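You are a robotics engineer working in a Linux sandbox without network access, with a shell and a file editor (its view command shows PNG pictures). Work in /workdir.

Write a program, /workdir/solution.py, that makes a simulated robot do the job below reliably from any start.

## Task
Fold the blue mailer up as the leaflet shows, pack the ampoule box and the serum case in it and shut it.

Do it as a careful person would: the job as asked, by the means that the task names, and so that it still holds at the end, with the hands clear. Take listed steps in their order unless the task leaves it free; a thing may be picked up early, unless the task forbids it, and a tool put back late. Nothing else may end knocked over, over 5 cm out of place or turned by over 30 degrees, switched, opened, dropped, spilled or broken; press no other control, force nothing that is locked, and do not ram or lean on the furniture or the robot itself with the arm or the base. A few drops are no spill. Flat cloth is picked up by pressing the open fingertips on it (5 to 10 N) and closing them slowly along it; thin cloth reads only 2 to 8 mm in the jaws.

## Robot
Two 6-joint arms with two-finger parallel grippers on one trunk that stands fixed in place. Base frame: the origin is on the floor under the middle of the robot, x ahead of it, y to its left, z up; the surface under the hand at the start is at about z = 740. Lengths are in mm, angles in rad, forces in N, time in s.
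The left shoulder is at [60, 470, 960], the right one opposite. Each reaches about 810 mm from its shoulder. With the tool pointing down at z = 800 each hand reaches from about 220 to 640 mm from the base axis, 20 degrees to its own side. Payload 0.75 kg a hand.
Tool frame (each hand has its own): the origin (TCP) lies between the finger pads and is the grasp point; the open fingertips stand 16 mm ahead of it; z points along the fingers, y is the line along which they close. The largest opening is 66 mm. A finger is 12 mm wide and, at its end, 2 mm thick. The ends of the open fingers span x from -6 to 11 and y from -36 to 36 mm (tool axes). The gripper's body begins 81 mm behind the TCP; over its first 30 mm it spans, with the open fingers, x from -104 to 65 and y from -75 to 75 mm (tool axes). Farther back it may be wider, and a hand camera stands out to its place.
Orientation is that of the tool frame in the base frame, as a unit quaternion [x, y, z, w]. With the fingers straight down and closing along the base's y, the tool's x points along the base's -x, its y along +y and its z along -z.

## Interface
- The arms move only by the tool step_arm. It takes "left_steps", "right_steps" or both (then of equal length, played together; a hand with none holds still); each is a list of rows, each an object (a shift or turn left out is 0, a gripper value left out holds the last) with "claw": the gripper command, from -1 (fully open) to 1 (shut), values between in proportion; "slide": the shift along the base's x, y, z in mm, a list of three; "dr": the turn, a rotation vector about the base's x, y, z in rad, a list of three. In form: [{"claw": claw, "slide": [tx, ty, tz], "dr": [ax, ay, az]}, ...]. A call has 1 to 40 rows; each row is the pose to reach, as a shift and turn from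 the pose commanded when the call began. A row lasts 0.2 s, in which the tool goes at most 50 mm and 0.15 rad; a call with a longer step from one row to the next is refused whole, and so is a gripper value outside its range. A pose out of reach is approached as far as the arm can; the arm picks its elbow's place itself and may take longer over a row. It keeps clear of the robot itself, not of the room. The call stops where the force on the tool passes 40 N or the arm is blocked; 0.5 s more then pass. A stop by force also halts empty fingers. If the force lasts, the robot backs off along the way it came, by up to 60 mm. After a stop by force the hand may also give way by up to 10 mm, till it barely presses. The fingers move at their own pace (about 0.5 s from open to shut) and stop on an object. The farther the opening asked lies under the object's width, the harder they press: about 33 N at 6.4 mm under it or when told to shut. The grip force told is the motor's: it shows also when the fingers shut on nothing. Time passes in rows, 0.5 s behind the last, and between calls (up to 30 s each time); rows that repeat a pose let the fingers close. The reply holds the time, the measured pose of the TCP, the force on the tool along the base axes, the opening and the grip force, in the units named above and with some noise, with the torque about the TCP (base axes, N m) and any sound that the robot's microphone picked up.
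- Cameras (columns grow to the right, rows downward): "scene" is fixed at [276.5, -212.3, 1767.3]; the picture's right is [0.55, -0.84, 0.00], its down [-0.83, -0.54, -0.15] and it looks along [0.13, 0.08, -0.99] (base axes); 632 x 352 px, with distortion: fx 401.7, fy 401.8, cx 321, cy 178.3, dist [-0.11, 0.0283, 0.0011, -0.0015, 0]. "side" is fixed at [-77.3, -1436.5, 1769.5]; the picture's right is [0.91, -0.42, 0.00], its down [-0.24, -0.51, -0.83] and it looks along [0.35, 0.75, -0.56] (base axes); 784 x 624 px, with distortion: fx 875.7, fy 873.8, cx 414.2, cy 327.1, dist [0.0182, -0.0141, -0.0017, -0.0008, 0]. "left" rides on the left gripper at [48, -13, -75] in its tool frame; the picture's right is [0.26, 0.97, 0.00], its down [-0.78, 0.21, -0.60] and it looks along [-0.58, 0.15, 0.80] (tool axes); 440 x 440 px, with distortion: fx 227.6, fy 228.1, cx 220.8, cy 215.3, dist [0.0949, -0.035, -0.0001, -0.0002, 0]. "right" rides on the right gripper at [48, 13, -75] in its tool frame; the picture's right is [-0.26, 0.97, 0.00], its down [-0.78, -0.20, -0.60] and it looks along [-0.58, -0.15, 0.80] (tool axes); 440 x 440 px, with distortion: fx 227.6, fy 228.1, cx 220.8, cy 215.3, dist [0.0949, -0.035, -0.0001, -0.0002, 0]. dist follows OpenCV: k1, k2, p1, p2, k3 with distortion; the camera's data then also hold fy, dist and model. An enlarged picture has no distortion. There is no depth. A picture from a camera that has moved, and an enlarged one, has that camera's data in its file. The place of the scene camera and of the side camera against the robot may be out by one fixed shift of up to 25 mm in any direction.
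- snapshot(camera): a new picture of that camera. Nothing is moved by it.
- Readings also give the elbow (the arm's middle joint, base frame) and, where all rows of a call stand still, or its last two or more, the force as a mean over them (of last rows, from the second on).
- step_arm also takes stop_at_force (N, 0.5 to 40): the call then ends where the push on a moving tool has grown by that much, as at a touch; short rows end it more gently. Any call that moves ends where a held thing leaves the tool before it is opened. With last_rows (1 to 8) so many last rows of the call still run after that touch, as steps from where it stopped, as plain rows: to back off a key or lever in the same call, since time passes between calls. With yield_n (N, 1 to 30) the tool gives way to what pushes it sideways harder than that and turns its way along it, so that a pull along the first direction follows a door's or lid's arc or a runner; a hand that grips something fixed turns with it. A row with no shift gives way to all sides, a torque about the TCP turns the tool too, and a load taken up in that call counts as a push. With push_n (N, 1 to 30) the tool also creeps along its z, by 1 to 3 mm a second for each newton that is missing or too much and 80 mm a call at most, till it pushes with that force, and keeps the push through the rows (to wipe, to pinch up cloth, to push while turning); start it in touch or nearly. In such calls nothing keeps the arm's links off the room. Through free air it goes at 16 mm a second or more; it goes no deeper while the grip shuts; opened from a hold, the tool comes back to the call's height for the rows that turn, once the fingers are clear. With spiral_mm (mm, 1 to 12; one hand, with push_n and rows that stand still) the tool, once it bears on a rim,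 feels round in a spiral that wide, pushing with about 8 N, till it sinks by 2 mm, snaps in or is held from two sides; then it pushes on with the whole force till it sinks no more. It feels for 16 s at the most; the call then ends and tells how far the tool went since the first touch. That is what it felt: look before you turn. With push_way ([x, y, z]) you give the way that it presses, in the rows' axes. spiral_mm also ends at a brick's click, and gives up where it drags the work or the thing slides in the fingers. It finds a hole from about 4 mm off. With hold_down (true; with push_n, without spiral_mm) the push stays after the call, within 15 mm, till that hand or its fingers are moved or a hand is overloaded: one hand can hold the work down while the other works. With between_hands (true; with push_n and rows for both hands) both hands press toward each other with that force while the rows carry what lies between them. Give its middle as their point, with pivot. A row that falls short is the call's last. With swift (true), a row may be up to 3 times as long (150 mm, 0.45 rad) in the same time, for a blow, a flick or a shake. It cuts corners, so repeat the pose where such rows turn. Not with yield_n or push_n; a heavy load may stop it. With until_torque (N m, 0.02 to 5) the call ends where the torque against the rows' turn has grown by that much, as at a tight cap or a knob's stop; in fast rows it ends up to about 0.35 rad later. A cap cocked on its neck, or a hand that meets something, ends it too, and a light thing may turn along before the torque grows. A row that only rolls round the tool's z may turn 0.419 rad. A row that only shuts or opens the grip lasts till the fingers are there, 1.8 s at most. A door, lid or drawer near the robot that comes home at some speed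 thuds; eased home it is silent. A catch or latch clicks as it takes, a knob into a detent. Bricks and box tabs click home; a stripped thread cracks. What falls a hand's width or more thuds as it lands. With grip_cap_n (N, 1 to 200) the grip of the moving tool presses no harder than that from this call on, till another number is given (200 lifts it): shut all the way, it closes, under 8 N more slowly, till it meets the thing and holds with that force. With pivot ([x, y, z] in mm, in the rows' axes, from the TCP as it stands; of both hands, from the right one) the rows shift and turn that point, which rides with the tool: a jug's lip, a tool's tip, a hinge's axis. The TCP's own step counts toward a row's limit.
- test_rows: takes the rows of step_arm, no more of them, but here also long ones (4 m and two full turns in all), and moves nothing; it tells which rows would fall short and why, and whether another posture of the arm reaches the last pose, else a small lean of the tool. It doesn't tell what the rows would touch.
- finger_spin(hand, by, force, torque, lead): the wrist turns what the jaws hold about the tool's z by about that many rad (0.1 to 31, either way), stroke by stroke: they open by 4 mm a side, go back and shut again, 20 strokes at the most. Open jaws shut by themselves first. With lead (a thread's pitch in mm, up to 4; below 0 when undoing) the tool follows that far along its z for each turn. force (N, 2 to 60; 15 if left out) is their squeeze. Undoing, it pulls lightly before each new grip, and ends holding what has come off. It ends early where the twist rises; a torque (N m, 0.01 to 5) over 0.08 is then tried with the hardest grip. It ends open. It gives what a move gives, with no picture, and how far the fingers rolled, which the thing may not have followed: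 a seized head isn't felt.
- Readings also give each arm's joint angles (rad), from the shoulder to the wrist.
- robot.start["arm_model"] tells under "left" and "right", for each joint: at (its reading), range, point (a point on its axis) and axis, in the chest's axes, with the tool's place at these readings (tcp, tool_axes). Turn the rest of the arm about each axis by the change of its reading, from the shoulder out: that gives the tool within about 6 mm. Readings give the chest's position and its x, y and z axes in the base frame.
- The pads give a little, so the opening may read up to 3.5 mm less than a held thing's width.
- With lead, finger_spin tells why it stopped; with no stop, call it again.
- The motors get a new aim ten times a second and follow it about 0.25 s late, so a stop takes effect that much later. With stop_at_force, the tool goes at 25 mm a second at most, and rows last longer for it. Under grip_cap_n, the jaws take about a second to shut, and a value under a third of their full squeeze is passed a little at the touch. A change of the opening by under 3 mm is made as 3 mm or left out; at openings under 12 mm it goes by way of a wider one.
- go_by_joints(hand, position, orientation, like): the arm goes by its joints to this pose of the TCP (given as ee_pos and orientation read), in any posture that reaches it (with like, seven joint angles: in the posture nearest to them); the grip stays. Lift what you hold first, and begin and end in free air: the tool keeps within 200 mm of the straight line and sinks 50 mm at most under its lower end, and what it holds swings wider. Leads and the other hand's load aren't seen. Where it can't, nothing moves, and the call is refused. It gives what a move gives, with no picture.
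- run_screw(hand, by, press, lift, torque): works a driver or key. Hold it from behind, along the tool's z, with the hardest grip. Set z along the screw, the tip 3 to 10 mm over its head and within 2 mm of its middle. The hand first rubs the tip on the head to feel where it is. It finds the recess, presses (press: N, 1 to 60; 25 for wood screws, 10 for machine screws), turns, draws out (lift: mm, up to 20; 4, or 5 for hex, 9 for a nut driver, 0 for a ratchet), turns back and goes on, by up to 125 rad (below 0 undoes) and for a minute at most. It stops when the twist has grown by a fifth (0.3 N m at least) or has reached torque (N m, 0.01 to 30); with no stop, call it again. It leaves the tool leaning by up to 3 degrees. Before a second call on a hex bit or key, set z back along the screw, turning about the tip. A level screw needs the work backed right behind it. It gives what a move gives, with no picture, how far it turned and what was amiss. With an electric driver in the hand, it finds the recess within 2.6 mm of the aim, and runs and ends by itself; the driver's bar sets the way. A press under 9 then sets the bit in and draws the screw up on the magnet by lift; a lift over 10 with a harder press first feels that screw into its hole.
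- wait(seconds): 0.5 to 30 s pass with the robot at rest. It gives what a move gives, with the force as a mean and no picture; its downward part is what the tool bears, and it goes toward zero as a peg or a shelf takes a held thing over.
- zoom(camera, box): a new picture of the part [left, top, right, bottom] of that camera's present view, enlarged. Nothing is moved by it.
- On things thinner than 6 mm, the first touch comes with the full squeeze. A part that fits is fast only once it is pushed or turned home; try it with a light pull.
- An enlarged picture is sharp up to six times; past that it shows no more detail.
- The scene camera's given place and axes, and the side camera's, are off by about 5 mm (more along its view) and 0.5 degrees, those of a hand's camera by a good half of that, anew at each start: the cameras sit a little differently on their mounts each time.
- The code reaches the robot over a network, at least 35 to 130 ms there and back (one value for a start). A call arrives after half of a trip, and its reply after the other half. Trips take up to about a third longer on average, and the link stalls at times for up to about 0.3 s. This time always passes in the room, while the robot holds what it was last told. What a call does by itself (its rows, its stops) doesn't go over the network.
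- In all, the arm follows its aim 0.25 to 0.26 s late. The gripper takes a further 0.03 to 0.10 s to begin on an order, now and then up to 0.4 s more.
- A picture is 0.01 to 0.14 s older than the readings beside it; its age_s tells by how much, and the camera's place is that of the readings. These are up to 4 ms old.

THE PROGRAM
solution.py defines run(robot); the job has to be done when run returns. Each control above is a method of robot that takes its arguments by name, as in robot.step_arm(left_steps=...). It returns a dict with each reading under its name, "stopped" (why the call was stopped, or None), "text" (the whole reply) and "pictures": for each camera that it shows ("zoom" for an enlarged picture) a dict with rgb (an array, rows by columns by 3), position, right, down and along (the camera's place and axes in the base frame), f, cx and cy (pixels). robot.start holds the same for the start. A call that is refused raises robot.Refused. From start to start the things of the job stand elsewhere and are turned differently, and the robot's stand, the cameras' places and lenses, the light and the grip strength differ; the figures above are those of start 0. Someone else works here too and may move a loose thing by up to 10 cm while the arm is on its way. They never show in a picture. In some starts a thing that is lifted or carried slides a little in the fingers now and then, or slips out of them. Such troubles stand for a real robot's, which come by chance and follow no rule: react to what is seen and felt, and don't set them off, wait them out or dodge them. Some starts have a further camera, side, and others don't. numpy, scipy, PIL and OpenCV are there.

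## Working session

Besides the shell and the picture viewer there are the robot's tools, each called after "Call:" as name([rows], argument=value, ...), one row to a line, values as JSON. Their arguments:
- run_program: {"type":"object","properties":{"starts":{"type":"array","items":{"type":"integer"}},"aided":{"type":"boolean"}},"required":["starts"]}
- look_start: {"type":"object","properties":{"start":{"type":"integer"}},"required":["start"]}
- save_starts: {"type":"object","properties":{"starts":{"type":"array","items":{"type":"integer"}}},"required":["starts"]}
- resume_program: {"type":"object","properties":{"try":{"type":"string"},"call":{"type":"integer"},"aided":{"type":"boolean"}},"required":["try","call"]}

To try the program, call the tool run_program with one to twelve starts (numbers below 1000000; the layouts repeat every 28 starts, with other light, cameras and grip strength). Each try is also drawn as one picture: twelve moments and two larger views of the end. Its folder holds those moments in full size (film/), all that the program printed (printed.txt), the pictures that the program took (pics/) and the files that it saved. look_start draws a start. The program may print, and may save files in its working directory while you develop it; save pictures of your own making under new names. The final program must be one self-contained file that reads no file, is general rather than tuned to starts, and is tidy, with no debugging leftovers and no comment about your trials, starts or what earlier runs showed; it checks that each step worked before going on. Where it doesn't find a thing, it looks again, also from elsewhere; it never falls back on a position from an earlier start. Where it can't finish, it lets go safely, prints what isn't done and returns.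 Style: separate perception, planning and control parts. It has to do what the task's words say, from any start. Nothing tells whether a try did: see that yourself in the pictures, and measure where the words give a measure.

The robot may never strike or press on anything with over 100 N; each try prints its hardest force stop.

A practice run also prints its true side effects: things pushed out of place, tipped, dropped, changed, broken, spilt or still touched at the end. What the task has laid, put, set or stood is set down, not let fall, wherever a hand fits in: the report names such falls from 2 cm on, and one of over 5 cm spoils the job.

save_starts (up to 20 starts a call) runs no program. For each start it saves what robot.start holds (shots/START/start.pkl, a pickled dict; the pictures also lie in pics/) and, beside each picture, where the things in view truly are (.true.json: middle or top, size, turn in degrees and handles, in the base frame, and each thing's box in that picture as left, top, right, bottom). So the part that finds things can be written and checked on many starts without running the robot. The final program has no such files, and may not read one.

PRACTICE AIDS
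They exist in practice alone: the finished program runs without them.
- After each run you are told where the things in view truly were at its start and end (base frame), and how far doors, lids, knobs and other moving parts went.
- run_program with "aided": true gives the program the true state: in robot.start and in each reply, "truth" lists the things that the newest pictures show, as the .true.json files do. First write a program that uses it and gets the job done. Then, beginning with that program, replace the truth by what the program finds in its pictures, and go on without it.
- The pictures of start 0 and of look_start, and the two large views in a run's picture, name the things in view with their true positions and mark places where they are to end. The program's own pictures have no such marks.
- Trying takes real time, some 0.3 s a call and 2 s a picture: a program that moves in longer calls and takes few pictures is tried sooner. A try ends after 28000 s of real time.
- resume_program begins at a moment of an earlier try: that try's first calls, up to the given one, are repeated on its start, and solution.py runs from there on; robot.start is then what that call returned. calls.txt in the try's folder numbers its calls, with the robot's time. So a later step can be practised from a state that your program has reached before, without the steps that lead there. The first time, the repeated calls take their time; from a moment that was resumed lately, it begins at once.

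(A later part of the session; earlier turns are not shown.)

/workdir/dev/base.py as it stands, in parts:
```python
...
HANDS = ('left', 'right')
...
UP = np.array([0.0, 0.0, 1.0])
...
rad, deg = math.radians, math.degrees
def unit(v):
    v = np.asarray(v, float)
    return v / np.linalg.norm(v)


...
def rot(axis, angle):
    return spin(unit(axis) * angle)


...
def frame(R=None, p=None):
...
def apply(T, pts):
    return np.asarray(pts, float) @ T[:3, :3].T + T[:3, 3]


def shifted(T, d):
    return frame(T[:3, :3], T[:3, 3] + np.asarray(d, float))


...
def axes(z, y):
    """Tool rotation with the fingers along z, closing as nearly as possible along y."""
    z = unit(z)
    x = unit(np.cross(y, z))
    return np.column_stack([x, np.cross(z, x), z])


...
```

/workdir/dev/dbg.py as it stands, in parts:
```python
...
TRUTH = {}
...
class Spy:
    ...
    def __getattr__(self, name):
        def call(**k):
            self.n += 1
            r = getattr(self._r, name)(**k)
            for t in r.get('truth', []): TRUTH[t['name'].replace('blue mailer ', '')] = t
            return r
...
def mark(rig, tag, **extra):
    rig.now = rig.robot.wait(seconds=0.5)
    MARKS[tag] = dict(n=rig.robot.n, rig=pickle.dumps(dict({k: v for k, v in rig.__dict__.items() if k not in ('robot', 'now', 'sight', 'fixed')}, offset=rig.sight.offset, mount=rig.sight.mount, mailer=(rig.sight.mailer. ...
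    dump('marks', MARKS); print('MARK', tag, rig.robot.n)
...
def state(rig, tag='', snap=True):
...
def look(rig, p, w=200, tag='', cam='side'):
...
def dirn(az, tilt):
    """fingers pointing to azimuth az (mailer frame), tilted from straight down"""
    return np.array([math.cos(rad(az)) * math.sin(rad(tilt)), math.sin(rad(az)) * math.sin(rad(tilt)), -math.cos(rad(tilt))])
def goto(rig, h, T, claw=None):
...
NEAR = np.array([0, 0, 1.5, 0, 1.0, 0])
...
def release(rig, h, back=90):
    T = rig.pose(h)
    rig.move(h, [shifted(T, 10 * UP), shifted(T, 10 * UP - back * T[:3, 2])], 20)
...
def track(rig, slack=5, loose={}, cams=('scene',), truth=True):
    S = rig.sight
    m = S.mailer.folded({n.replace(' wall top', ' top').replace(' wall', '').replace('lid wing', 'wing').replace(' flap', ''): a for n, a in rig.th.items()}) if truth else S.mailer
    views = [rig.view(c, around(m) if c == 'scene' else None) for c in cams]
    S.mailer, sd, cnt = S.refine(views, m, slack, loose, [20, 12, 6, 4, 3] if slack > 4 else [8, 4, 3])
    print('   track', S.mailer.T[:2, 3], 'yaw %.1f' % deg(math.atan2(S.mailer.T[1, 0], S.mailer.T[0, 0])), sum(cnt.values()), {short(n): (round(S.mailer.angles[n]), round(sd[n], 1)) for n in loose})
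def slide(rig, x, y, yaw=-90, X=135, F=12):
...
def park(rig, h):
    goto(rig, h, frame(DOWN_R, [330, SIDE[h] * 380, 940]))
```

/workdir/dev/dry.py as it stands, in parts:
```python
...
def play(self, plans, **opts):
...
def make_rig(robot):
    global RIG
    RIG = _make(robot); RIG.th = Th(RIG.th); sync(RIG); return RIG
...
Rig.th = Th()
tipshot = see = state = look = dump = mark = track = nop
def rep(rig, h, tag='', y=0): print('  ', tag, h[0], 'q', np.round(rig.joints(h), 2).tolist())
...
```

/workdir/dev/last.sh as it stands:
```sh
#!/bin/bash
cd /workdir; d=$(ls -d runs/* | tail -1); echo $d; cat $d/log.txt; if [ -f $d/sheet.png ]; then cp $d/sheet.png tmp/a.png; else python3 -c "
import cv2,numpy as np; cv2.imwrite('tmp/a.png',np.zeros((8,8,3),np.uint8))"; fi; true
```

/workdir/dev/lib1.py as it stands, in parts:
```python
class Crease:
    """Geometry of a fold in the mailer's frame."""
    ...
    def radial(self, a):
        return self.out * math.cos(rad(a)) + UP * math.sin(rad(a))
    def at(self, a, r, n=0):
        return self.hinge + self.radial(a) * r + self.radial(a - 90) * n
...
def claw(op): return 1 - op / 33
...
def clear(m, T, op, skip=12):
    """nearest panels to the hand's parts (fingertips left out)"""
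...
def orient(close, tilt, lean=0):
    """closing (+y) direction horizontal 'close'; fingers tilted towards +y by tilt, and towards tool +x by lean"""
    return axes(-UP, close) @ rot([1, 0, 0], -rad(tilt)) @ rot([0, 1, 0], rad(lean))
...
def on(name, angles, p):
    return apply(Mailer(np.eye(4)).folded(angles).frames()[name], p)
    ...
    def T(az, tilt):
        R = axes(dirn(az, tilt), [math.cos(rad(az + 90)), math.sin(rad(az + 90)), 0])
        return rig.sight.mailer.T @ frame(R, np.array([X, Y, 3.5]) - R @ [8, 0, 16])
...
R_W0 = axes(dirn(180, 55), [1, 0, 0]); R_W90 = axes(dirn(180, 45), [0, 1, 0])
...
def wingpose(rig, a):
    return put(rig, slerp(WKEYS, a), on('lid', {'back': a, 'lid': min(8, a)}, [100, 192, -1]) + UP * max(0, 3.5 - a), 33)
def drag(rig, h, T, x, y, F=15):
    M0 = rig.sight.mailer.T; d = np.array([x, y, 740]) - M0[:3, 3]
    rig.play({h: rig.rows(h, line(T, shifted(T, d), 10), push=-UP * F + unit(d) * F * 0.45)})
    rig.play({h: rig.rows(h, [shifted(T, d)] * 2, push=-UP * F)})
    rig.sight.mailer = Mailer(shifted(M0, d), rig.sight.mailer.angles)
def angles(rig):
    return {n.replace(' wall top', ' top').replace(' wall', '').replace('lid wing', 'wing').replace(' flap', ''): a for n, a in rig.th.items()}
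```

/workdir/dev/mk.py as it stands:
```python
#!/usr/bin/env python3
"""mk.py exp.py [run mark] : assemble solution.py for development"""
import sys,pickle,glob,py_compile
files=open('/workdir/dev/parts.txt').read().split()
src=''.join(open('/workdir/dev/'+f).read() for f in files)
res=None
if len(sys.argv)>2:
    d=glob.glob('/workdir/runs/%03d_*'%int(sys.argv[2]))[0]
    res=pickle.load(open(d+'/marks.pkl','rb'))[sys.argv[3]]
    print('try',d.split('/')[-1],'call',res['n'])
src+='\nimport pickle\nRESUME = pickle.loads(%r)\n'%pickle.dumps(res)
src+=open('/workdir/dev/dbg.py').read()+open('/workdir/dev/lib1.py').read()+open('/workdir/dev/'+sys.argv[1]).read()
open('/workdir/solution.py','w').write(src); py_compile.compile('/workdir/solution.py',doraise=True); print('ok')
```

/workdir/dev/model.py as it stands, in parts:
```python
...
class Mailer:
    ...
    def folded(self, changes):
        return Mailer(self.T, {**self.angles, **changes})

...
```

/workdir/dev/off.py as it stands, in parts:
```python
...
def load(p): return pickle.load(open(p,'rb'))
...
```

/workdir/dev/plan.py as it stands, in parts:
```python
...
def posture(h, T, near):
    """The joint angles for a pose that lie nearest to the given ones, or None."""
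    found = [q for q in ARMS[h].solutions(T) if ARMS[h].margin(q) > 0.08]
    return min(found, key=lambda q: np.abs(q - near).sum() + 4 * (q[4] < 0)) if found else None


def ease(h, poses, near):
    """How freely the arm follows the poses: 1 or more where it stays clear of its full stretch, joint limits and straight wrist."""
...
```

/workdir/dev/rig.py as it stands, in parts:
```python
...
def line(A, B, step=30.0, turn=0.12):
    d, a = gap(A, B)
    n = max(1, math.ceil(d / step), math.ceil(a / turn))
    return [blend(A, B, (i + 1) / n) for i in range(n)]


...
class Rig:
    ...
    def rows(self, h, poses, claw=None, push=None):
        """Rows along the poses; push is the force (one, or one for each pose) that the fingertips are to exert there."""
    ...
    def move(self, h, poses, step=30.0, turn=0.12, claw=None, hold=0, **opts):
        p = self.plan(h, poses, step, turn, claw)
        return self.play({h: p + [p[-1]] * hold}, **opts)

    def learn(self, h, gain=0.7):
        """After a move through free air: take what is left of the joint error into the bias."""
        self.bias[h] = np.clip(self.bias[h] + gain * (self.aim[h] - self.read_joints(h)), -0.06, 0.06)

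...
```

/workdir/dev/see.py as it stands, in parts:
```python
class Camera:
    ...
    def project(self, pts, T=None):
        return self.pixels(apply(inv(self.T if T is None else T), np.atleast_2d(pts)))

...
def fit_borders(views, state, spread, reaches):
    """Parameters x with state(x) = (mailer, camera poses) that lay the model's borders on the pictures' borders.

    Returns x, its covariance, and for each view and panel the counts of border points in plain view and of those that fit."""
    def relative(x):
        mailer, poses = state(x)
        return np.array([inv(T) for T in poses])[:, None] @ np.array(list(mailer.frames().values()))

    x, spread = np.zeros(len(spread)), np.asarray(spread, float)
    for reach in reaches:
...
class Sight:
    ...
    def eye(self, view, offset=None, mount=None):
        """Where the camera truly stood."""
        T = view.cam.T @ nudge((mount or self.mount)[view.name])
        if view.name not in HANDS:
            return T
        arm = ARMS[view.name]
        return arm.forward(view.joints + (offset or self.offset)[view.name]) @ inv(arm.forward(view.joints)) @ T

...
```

```bash
/workdir/dev/last.sh | grep -v '^[0-9]'
```

```text
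runs/038_start1
[sweep 1] t=218 ([336.0, -69.0, 741.0], -90.0, 0) BW=32 RLW=14
   track [335.1 -68.6] yaw -90.0 [758. 697.] {}
[lift op 52.2 -> 49.8] t=243 ([336.0, -68.0, 741.0], -90.0, 0) BW=31 ROW=3
[   rest] t=245 ([336.0, -68.0, 741.0], -90.0, 0) BW=31
       0.4
[lift op 51.2 -> 46.0] t=252 ([336.0, -68.0, 741.0], -90.0, 0) BW=31 RIW=13 ROW=2 RWT=14
[   rest] t=254 ([336.0, -68.0, 741.0], -90.0, 0) BW=31
       0.3
[lift op 63.2 -> 47.0] t=260 ([336.0, -68.0, 741.0], -90.0, 0) BW=31
[   rest] t=263 ([336.0, -68.0, 741.0], -90.0, 0) BW=31
       0.3
[lift op 50.8 -> 45.2] t=269 ([336.0, -68.0, 741.0], -90.0, 0) BW=31 RIW=14 ROW=1 RWT=14
[   rest] t=272 ([336.0, -68.0, 741.0], -90.0, 0) BW=31
       -0.3
[lift op 53.2 -> 49.5] t=278 ([336.0, -67.0, 741.0], -90.0, 0) BW=31 ROW=2
[   rest] t=280 ([336.0, -67.0, 741.0], -90.0, 0) BW=31
       0.3
[lift op 49.5 -> 47.2] t=286 ([336.0, -67.0, 741.0], -90.0, 0) BW=31 RIW=12 ROW=3 RWT=12
[   rest] t=289 ([336.0, -67.0, 741.0], -90.0, 0) BW=31
       -0.1
[lift op 62.8 -> 47.0] t=295 ([336.0, -67.0, 741.0], -90.0, 0) BW=31
[   rest] t=297 ([336.0, -67.0, 741.0], -90.0, 0) BW=31
       -0.1
[lift op 47.8 -> 45.5] t=304 ([336.0, -67.0, 741.0], -90.0, 0) BW=31 RIW=14 RWT=14
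[   rest] t=306 ([336.0, -67.0, 741.0], -90.0, 0) BW=31
       -0.8
   pin az 0 tilt 44
  pin l tip [-5.4 38.2  6. ] aim [-19.8  27.2 -27.9] F [ 4.9  5.7 19.9] q 1.14 0.49 -1.64 op 30.0  
+:B 4
[dragged] t=325 ([388.0, -58.0, 741.0], -85.0, 0) BW=28 RLW=14
   track [386.  -57.6] yaw -85.5 [751. 711.] {}
[lift op 54.8 -> 48.2] t=337 ([388.0, -58.0, 741.0], -85.0, 0) BW=28 FW=2
[   rest] t=339 ([388.0, -58.0, 741.0], -85.0, 0) BW=28 FW=1
       1.2
[lift op 50.5 -> 45.0] t=346 ([387.0, -58.0, 741.0], -85.0, 0) BW=28 FW=36
[   rest] t=348 ([387.0, -58.0, 741.0], -85.0, 0) BW=28 FW=12
       12.1
MARK front 301
[58] t=356 ([387.0, -58.0, 741.0], -85.0, 0) BW=28 FW=43
[105] t=359 ([387.0, -58.0, 741.0], -85.0, 0) BW=28 FW=96
  over r tip [ 80.2 -14.2  42.3] aim [ 81.8 -20.6  34.2] F [ 7.  -4.6 11.8] q -0.17 0.73 2.48 op 5.8  
[140] t=361 ([387.0, -58.0, 741.0], -85.0, 0) BW=28 FW=135 LFE=-2 RFE=-2
[rest] t=365 ([387.0, -58.0, 741.0], -85.0, 0) BW=28 FW=54 LFE=-1 RFE=-1
   track [385.9 -57.5] yaw -85.3 [631. 589.] {}
   pin az 0 tilt 32
  pin l tip [-187.9  -16.     6.6] aim [-186.6  -17.3   -9.6] F [3.4 4.9 7.6] q 1.15 0.42 -1.85 op 49.5  
[sweep 2] t=387 ([387.0, -58.0, 742.0], -85.0, 0) FW=54 LFE=-1 RFE=-1
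[rest] t=393 ([387.0, -58.0, 742.0], -85.0, 0) FW=54 LFE=-1 RLW=13
MARK walls 345
```

View /workdir/tmp/a.png

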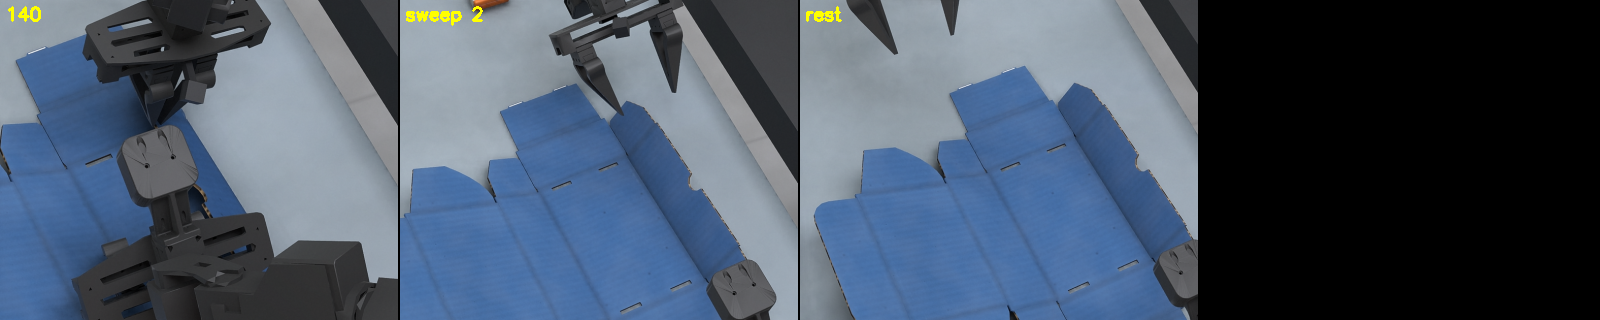

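```bash
cd /workdir/dev
cat off.py; cat > t5.py <<'E'
exec(open('base.py').read()); exec(open('model.py').read()); exec(open('see.py').read())
import pickle, json
ims=[]
for s in range(14):
    st=pickle.load(open(f'../shots/{s}/start.pkl','rb')); c=Camera(st['pictures']['scene'])
    X,Y=np.meshgrid(np.arange(800,130,-2.5),np.arange(480,-650,-2.5),indexing='ij')
    px=c.project(np.column_stack([X.ravel(),Y.ravel(),np.full(X.size,740.)])).reshape(*X.shape,2).astype(np.float32)
    im=cv2.remap(np.ascontiguousarray(c.rgb[:,:,::-1]),px[...,0],px[...,1],cv2.INTER_LINEAR)
    for x in range(200,800,100): cv2.line(im,(0,int((800-x)/2.5)),(6,int((800-x)/2.5)),(0,255,255))
    for x in range(200,800,100):
        for y in range(-600,500,100): cv2.circle(im,(int((480-y)/2.5),int((800-x)/2.5)),1 if y else 2,(0,0,255),-1)
    cv2.putText(im,str(s),(8,18),0,0.6,(0,255,255),2); ims.append(im)
    t={t['name']:t for f in ('scene','side','left','right') if __import__('os').path.exists(f'../shots/{s}/pics/000_{f}.true.json') for t in json.load(open(f'../shots/{s}/pics/000_{f}.true.json'))['things']}
    print(s,[(t[n]['centre'][:2],t[n]['yaw']) if n in t else None for n in ('blue mailer','ampoule box','serum case')], c.T[:3,3].round())
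ims+= [0*ims[0]]*2
cv2.imwrite('../tmp/a.png',np.vstack([np.hstack(ims[i:i+4]) for i in range(0,16,4)]))
E
python3 t5.py
```

```text
import sys,pickle,glob,os,time
for f in open('/workdir/dev/parts.txt').read().split(): exec(open('/workdir/dev/'+f).read())
np.set_printoptions(precision=1, suppress=True, linewidth=200)
def mkcam(d):
    c=Camera.__new__(Camera); c.rgb,c.T,c.K,c.dist=d['rgb'],d['T'].copy(),d['K'],d['dist']; return c
def load(p): return pickle.load(open(p,'rb'))
def rectify(c,M,x0,x1,y0,y1,s,z=3,T=None):
    X,Y=np.meshgrid(np.arange(x0,x1,1/s),np.arange(y1,y0,-1/s))
    px=c.project(apply(M,np.column_stack([X.ravel(),Y.ravel(),np.full(X.size,z)])),T).astype(np.float32)
    return cv2.remap(c.rgb,px[:,0].reshape(X.shape),px[:,1].reshape(X.shape),cv2.INTER_CUBIC)
def save(n,im): cv2.imwrite('/workdir/tmp/'+n+'.png',np.ascontiguousarray(im[:,:,::-1]))
def overlay(view,mailer,T,scale=1):
    im=cv2.resize(view.cam.rgb,None,fx=scale,fy=scale,interpolation=cv2.INTER_CUBIC)
    names,flat,px,nrm=view.borders(mailer,T)
    w,ok,plain=view.match(px,nrm,3)
    for p,o,d,pl in zip(px,ok,w,plain):
        if pl or o: cv2.circle(im,tuple(np.round((p+.5)*scale-.5).astype(int)),1,(255,255,0) if o and abs(d)<1.8 else (255,0,0),-1)
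    return im
def grid(ims,n):
    H=max(i.shape[0] for i in ims); W=max(i.shape[1] for i in ims)
    ims=[np.pad(i,((0,H-i.shape[0]),(0,W-i.shape[1]),(0,0))) for i in ims]
    ims=ims+[0*ims[0]]*(-len(ims)%n); return np.vstack([np.hstack(ims[i:i+n]) for i in range(0,len(ims),n)])
0 [([371.0, -151.0], -114.0), ([436.0, 139.0], 101.0), ([310.0, -441.0], 141.0)] [ 276. -212. 1767.]
1 [([380.0, -159.0], -94.0), ([359.0, 198.0], 43.0), ([412.0, -496.0], 93.0)] [  18. -438. 2079.]
2 [([336.0, -222.0], -57.0), ([390.0, 78.0], -21.0), ([243.0, -462.0], 47.0)] [ 223. -215. 1764.]
3 [([347.0, -172.0], -93.0), ([290.0, 148.0], -17.0), ([419.0, -503.0], -91.0)] [ 272. -298. 1770.]
4 [([302.0, -129.0], -106.0), ([429.0, 147.0], -157.0), ([283.0, -424.0], 45.0)] [ 242. -218. 1759.]
5 [([320.0, -214.0], -108.0), ([419.0, 75.0], -22.0), ([373.0, -468.0], 77.0)] [ 123.   -5. 1893.]
6 [([376.0, -97.0], -110.0), ([589.0, 214.0], 48.0), ([449.0, -469.0], -168.0)] [ 258. -254. 1765.]
7 [([385.0, -115.0], -121.0), ([299.0, 147.0], 164.0), ([404.0, -445.0], -10.0)] [  86. -246. 1715.]
8 [([329.0, -122.0], -62.0), ([495.0, 206.0], 63.0), ([298.0, -428.0], -44.0)] [ 111.   91. 1728.]
9 [([317.0, -41.0], -78.0), ([319.0, 277.0], 74.0), ([299.0, -442.0], -84.0)] [  49. -299. 1757.]
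10 [([352.0, -152.0], -123.0), ([391.0, 184.0], -124.0), ([310.0, -488.0], -152.0)] [ 340. -271. 1772.]
11 [([295.0, -108.0], -109.0), ([254.0, 234.0], 105.0), ([324.0, -427.0], 139.0)] [ 175. -210. 1792.]
12 [([369.0, -140.0], -109.0), ([396.0, 194.0], -37.0), ([448.0, -485.0], 6.0)] [ 195. -249. 1762.]
13 [([320.0, -132.0], -72.0), ([444.0, 123.0], 30.0), ([308.0, -434.0], 149.0)] [ 224. -354. 1736.]
```

View /workdir/tmp/a.png

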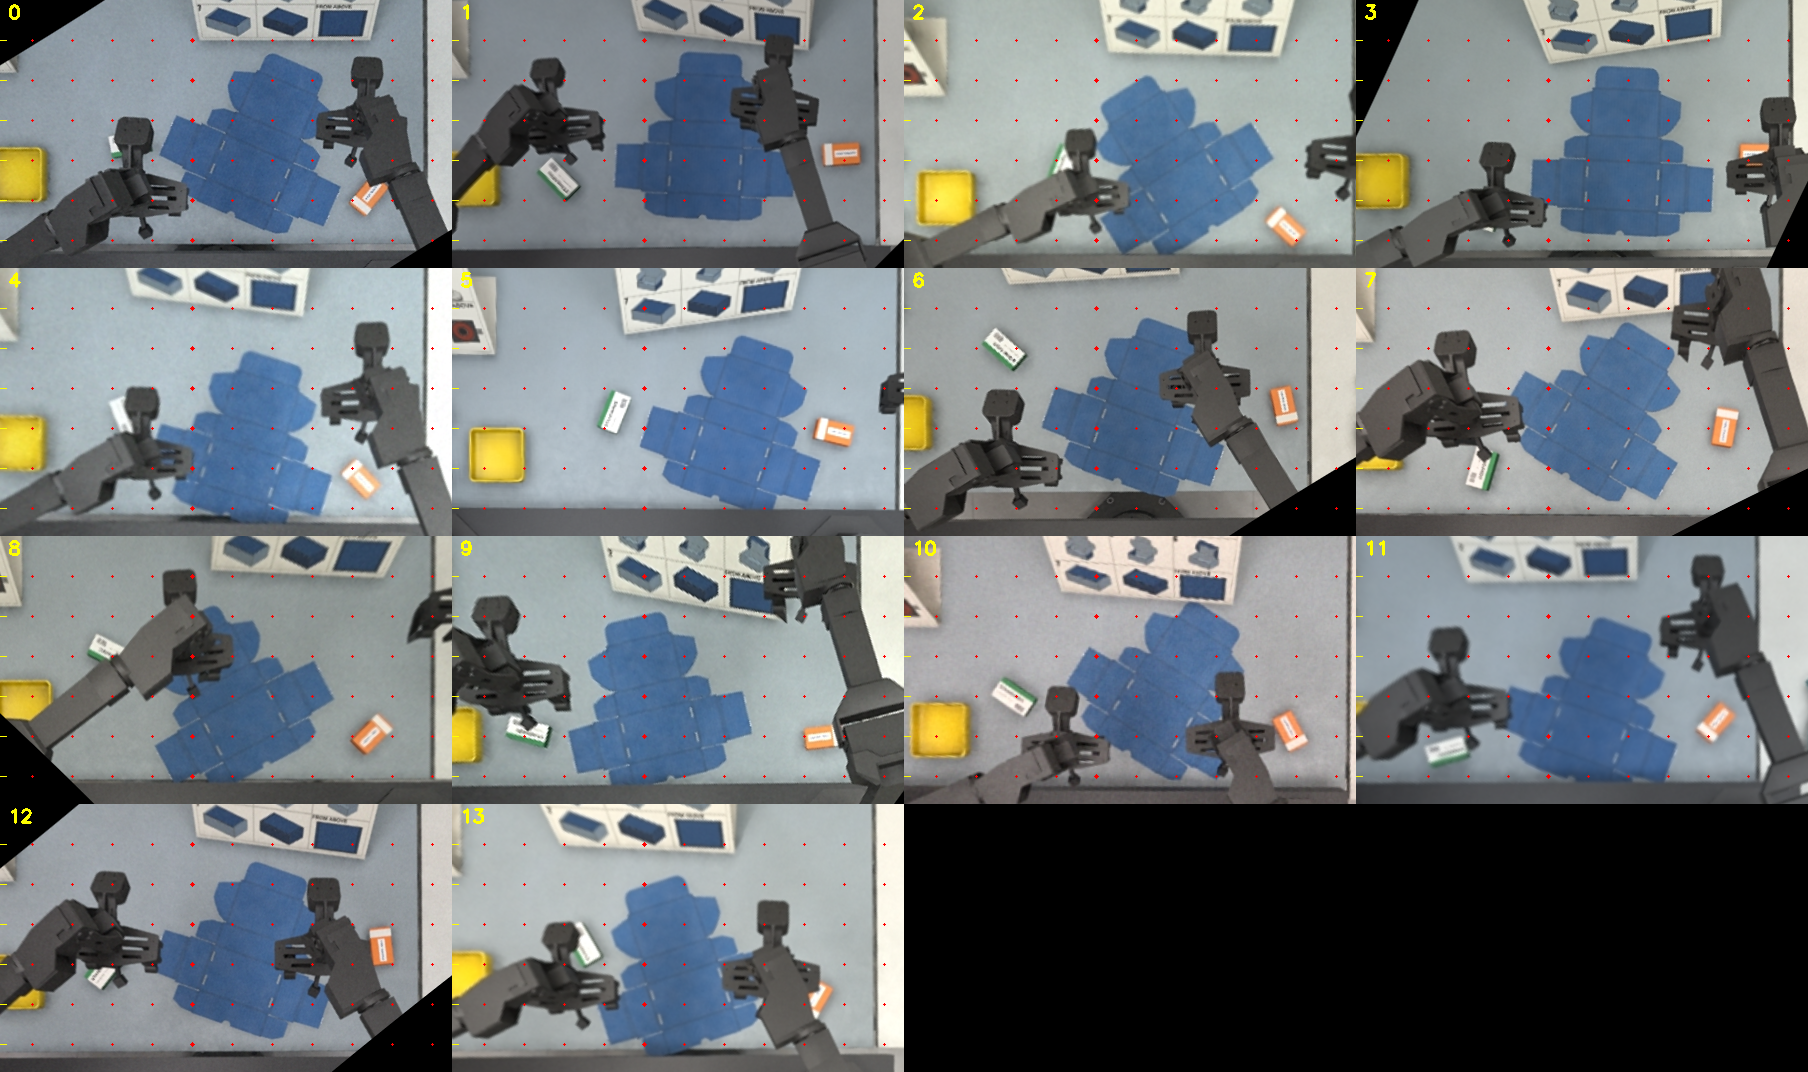

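```bash
cd /workdir/dev; cat > job.py <<'E'

MIRROR = np.diag([-1.0, 1.0, 1.0])
XAXIS, YAXIS = np.eye(3)[:2]
def other(h): return HANDS[h == 'left']
class Bench:
    """Poses written for the right side of the mailer; for the left hand they are mirrored."""
    def __init__(self, rig, h):
        self.rig, self.h = rig, h
        self.M = MIRROR if h == 'left' else np.eye(3)
    def pose(self, R, tip, side=0.0):
        R = self.M @ R @ np.diag([1, self.M[0, 0], 1])
        return self.rig.sight.mailer.T @ frame(R, self.M @ np.asarray(tip, float) - R @ [2.5, side * self.M[0, 0], 16])
    def vec(self, v):
        return self.rig.sight.mailer.T[:3, :3] @ self.M @ np.asarray(v, float)
    def angle(self, name):
        A = self.rig.sight.mailer.angles
        return A[name] if name in A else A[self.h + ' ' + name]
    def run(self, poses, claw=None, push=None, **opts):
        if CHECK:
            for T in poses[::max(1, len(poses) // 4)] + poses[-1:]: pass
        r = self.rig.play({self.h: self.rig.rows(self.h, poses, claw, push)}, **opts)
        if r: print('   STOP', r[:80])
CHECK = False
def observe(rig, tag='', slack=5, shot=None):
    state(rig, tag); rig.sight.mailer = rig.sight.mailer.folded(angles(rig)); track(rig, slack)
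    if shot is not None: look(rig, apply(rig.sight.mailer.T, shot[:3]), shot[3], tag)
def press(rig, h, X, Y, azs, tilts, F=15, op=66):
    B = Bench(rig, h)
    def T(az, tilt):
        R = axes(dirn(180 + az, tilt), [math.cos(rad(az + 270)), math.sin(rad(az + 270)), 0])
        return B.pose(R, np.array([X, Y, 3.5]) - R @ [5.5, 0, 0])
    az, tilt = max(((a, t) for t in tilts for a in azs), key=lambda k: min(1, ease(h, [T(*k)], NEAR)))
    T = T(az, tilt); print('   press', h, X, Y, 'az', az, 'tilt', tilt, clear(rig.sight.mailer, T, op))
    goto(rig, h, shifted(T, -T[:3, 2] * 40 + UP * 110), claw=claw(op))
    rig.move(h, shifted(T, 12 * UP), 20); rig.learn(h)
    B.run([shifted(T, 6 * UP), T, T, T, T], push=np.outer([0, 0, 0.3, 0.7, 1], -UP * F))
    return T
def pry(rig, h, E, n, r, top, flip, names):
    B = Bench(rig, h); n = unit(n); E = np.array(E, float)
    R = orient(n * flip, -9 * flip)
    P = lambda a, out, dz=0: B.pose(R, E + n * ((r + out) * math.cos(rad(a)) - r) + UP * (1.5 + dz + (r + out) * math.sin(rad(a))), 33 * flip)
    goto(rig, h, P(0, 15, 80), claw=-1)
    for k in range(3):
        for cap, A in ((4, [2, 4]), (5, np.linspace(3, top, 9))):
            rig.move(h, P(0, 6, 10), 15, claw=-1, hold=2); rig.learn(h)
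            B.run([P(0, 4, 4), P(0, 4, 0), P(0, 4, -1.5), P(0, 4, -1.5)], push=np.outer([0, 0, .5, 1], -UP * 2))
            B.run([P(0, 3, -1.5)] * 5, claw=claw(44), push=-B.vec(n) * 1.5 - UP * 3, grip_cap_n=cap); o0 = rig.now[h + '_opening']
            B.run([P(a, 2) for a in A], push=-B.vec(n) * 2.5); o1 = rig.now[h + '_opening']
            if cap == 5: state(rig, 'lift op %.1f -> %.1f' % (o0, o1))
            rig.move(h, P(A[-1], 10), 3, claw=-1, hold=2)
        state(rig, '   rest')
        if sum(angles(rig)[k] for k in names) > 7: break
    rig.move(h, P(A[-1], 15, 40), grip_cap_n=200)
def carry(rig, h, A, B):
    """A, B: (x, y, yaw) of the item's middle"""
    def grip(p, near):
        C = [frame(axes(-UP, rot(UP, rad(p[2] + s)) @ XAXIS), [p[0], p[1], 740 + 16 + 3]) for s in (90, -90)]
        return min(C, key=lambda T: abs(posture(h, T, NEAR)[5] - near) if posture(h, T, NEAR) is not None else 9)
    a = grip(A, 0); b = grip(B, posture(h, a, NEAR)[5])
    goto(rig, h, shifted(a, UP * 70), claw=-1); rig.move(h, shifted(a, UP * 25), 15); rig.learn(h); rig.move(h, a, 10)
    rig.move(h, a, claw=claw(46), hold=4); print('   grip', rig.now[h + '_opening'])
    rig.move(h, [shifted(a, UP * 60), shifted(b, UP * 60), shifted(b, UP * 8)], 20); rig.move(h, b, 4); rig.move(h, b, claw=-1, hold=3); rig.move(h, shifted(b, UP * 90))

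def s_clear(rig):
    t = TRUTH['ampoule box']; carry(rig, 'left', [*t['centre'][:2], t['yaw']], [555, 245, 45])
    observe(rig); slide(rig, 322, -70); observe(rig, 'slid')
def s_inner(rig):
    for h in HANDS:
        press(rig, other(h), 55, 0, (0, -15, 15), (20, 28, 12, 36)); observe(rig)
        pry(rig, h, [221.6, 0, 0], XAXIS, 63, 48, 1, [h + ' inner', h + ' top'])
        release(rig, other(h))
def s_wing(rig):
    h = 'right'; B = Bench(rig, h)
    press(rig, 'left', 45, 190, (0, -15, -30), (20, 28, 36, 44)); observe(rig)
    pry(rig, h, [134.8, 192, 0], XAXIS, 53, 31, 1, ['right wing'])
    goto(rig, h, B.pose(R_W0, [160, 192, 60], 33), claw=-1); rig.move(h, B.pose(R_W0, [148, 192, 8], 33), 15); rig.learn(h)
    rig.move(h, [B.pose(R_W0, [140, 192, 2.5], 33), B.pose(R_W0, [100, 192, 2.5], 33)], 5)
    release(rig, 'left')
    press(rig, 'left', 60, -35, (-25, -10, -40), (20, 28, 12), op=50); observe(rig)
    Q = lambda a: wingpose(rig, a)
    rig.move(h, [Q(a) for a in [1, 2, 3, 4, 6, 8, 10, 12, *range(15, 97, 4), *range(90, 24, -6)]]); rig.move(h, shifted(Q(28), B.vec([90, 0, 30]))); observe(rig, 'sweep 1')
    release(rig, 'left'); park(rig, h)
def s_front(rig):
    h = 'right'; B = Bench(rig, h)
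    H = press(rig, 'left', 8, 25, (0, -10), (44,), op=30, F=18)
    drag(rig, 'left', H, 380, -60, 18); observe(rig, 'dragged', 8)
    pry(rig, h, [30, -121, 0], -YAXIS, 62, 39, -1, ['front'])
    c = Crease(rig, [80, -59, 1.5], [0, -1, 0], 1); r = 62
    rig.move(h, [c.pose([80, -130, 30], 9), c.pose([80, -128, 10], 9)], 15); rig.learn(h)
    rig.move(h, c.pose([80, -123, 1], 9), 5)
    A = np.arange(10, 60, 5)
    B.run([c.pose(c.at(a, r) - UP * 9, 9) for a in A], push=[-c.MR @ c.out * np.interp(a, [35, 60], [3, 1]) for a in A])
    P = lambda a: c.pose(c.at(a, 48, 2.5), 9)
    rig.move(h, [P(a) for a in (75, 90, 105)], 8)
    A = np.arange(110, 141, 5)
    B.run([P(a) for a in A], push=[c.MR @ c.radial(a + 90) * 3 for a in A]); state(rig, 'over')
    rig.move(h, [P(a) for a in range(130, 59, -10)] + [c.pose([80, -95, 45], 9), c.pose([80, -95, 120], 9)], 15); observe(rig, 'rest')
    release(rig, 'left')
def s_back(rig):
    h = 'right'; B = Bench(rig, h); Q = lambda a: wingpose(rig, a)
    press(rig, 'left', 182, -10, (0, -15, 15), (32, 38, 26), op=50); observe(rig)
    a0 = int(B.angle('back')) - 12
    goto(rig, h, shifted(Q(a0), B.vec([90, 0, 30])), claw=-1); rig.move(h, Q(a0), 15)
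    rig.move(h, [Q(a) for a in range(a0, 143, 4)]); state(rig, 'sweep 2')
    rig.move(h, [Q(a) for a in range(136, 55, -6)]); rig.move(h, shifted(Q(58), B.vec([90, 0, 30]))); observe(rig, 'rest', shot=(0, 30, 60, 220))
def ear_path(B, wall):
    sy = 1 if wall == 'back' else -1; a = B.angle(wall); out = []
    for e in range(-20, 161, 10):
        tip = on('right %s ear' % wall, {wall: a, 'right %s ear' % wall: e}, [89.8 + 40, sy * (59 + 36), -2])
        if wall == 'back':
            R = axes(dirn(np.interp(e, [0, 60, 150], [195, 180, 145]), 50), YAXIS)
        else:
            R = axes(dirn(180, 10), YAXIS)
        out.append((e, B.pose(R, tip)))
    return out
def s_ears(rig, hands=('right', 'left')):
    for h in hands:
        B = Bench(rig, h)
        if h == 'left':
            release(rig, 'left'); press(rig, 'right', 150, 0, (0, -15, 15), (20, 26, 32), op=40); observe(rig)
        for wall in ('back', 'front'):
            path = ear_path(B, wall); name = '%s %s ear' % (h, wall)
            for e, T in path[::3]: print('     ', name, e, clear(rig.sight.mailer.folded({name: max(e, 0)}), T, 0), '%.1f' % ease(h, [T], NEAR))
            path = [T for _, T in path]
            goto(rig, h, shifted(path[0], -path[0][:3, 2] * 70), claw=1); rig.move(h, path[0], 20); rig.learn(h)
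            rig.move(h, path); state(rig, name)
            rig.move(h, path[:8:-1] + [shifted(path[9], -path[9][:3, 2] * 70)]); observe(rig, 'rest', shot=(0, 0, 30, 150))
    release(rig, 'right')
E
sed -i "s#open('/workdir/dev/lib1.py').read()+#open('/workdir/dev/lib1.py').read()+open('/workdir/dev/job.py').read()+#" mk.py
sed -i "s/^tipshot = see = state = look = dump = mark = track = nop/tipshot = see = state = look = dump = mark = track = nop\nTRUTH['ampoule box'] = dict(centre=[359, 198], yaw=43); TRUTH['serum case'] = dict(centre=[412, -496], yaw=93)\ndef angles(rig): return Th(rig.sight.mailer.angles)/" dry.py
cat > e26.py <<'E'
def main(robot):
    rig = make_rig(robot); state(rig)
    for f in (s_clear, s_inner, s_wing, s_front, s_back, s_ears):
        print('==', f.__name__); f(rig); mark(rig, f.__name__[2:])
        if 'Fake' in globals(): rig.sight.mailer = rig.sight.mailer.folded({s_wing: {'back': 40, 'right wing': 15}, s_front: {'front': 74}, s_back: {'back': 66}}.get(f, {}))
E
python3 mk.py e26.py 18 placed && python3 dry.py | grep -v ' q ' | awk '!s[$0]++'
```

```text
try 018_start1 call 57
ok
== s_clear
   grip 46.0
== s_inner
   press right 55 0 az 0 tilt 20 
   !! ['right'] line [959, 925, 590] ['hands 34.11']
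   press left 55 0 az 0 tilt 20 
   !! ['left'] line [959, 924, 741] ['hands 28.01']
   !! ['left'] line [959, 925, 590] ['hands 6.76']
== s_wing
   press left 45 190 az -30 tilt 36 
   press left 60 -35 az -25 tilt 20 
   !! ['left'] line [969, 925, 590] ['stand 13.25']
   !! ['left'] line [969, 926, 911] ['stand 11.81']
   !! ['left'] line [972, 753, 590] ['stand 13.21']
== s_front
   press left 8 25 az 0 tilt 44 
   !! ['right'] line [977, 935, 590] ['stand 11.34']
   !! ['right'] line [977, 936, 911] ['stand 11.78']
   !! ['right'] line [977, 937, 911] ['stand 12.78']
   !! ['right'] line [977, 938, 911] ['stand 13.82']
   !! ['right'] line [977, 940, 590] ['stand 7.52']
   !! ['right'] line [977, 938, 911] ['hands 17.72', 'stand 13.87']
   !! ['right'] line [977, 940, 590] ['hands 20.10']
   !! ['right'] line [977, 935, 590] ['hands 27.76', 'stand 11.34']
   !! ['right'] line [977, 943, 590] ['hands 33.99']
   !! ['right'] line [1022, 979, 590] ['stand 10.34']
   !! ['right'] line [1022, 980, 590] ['stand 11.11']
   !! ['right'] line [1022, 984, 590] ['hands 14.39']
   !! ['right'] line [1022, 986, 911] ['hands 12.37']
   !! ['right'] line [1022, 987, 590] ['hands 12.46']
== s_back
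   press left 182 -10 az 0 tilt 32 
== s_ears
      right back ear -20 -:RBE 2 body:table 6 2.7
      right back ear 10 +:RBE 1 -:RBE 0 2.6
      right back ear 40 +:RBE 2 -:RBE 0 2.3
      right back ear 70 +:RBE 4 -:RBE 3 1.9
      right back ear 100  1.5
      right back ear 130  1.2
      right back ear 160  1.0
   !! ['right'] line [1022, 1015, 590] ['body z 6.19']
   !! ['right'] line [1022, 1016, 590] ['body z 6.19']
      right front ear -20 +:RFE 0 1.3
      right front ear 10 +:RFE 0 -:RFE 0 1.4
      right front ear 40 +:RFE 0 -:RFE 0 1.6
      right front ear 70 +:RFE 0 -:RFE 0 1.7
      right front ear 100 +:RFE 0 -:RFE 0 1.8
      right front ear 130 +:RFE 2 -:RFE 0 1.8
      right front ear 160 -:RFE 0 1.7
   press right 150 0 az 0 tilt 20 
      left back ear -20 +:LBE 3 body:table 6 1.9
      left back ear 10 +:LBE 0 -:LBE 2 2.3
      left back ear 40 +:LBE 0 -:LBE 2 2.0
      left back ear 70 +:LBE 3 -:LBE 4 1.6
      left back ear 100  1.1
      left back ear 130  0.6
      left back ear 160  0.4
   !! ['left'] line [1022, 1015, 590] ['body z 6.19']
   !! ['left'] line [1022, 1016, 590] ['body z 6.19', 'q4 0.16', '-step -0.31']
   !! ['left'] line [1022, 1017, 590] ['q4 0.16', '-step -0.31']
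      left front ear -20 -:LFE 0 1.8
      left front ear 10 +:LFE 0 -:LFE 0 1.8
      left front ear 40 +:LFE 0 -:LFE 0 2.0
      left front ear 70 +:LFE 0 -:LFE 0 2.1
      left front ear 100 +:LFE 0 -:LFE 0 2.2
      left front ear 130 +:LFE 0 -:LFE 2 2.3
      left front ear 160 +:LFE 0 2.3
```

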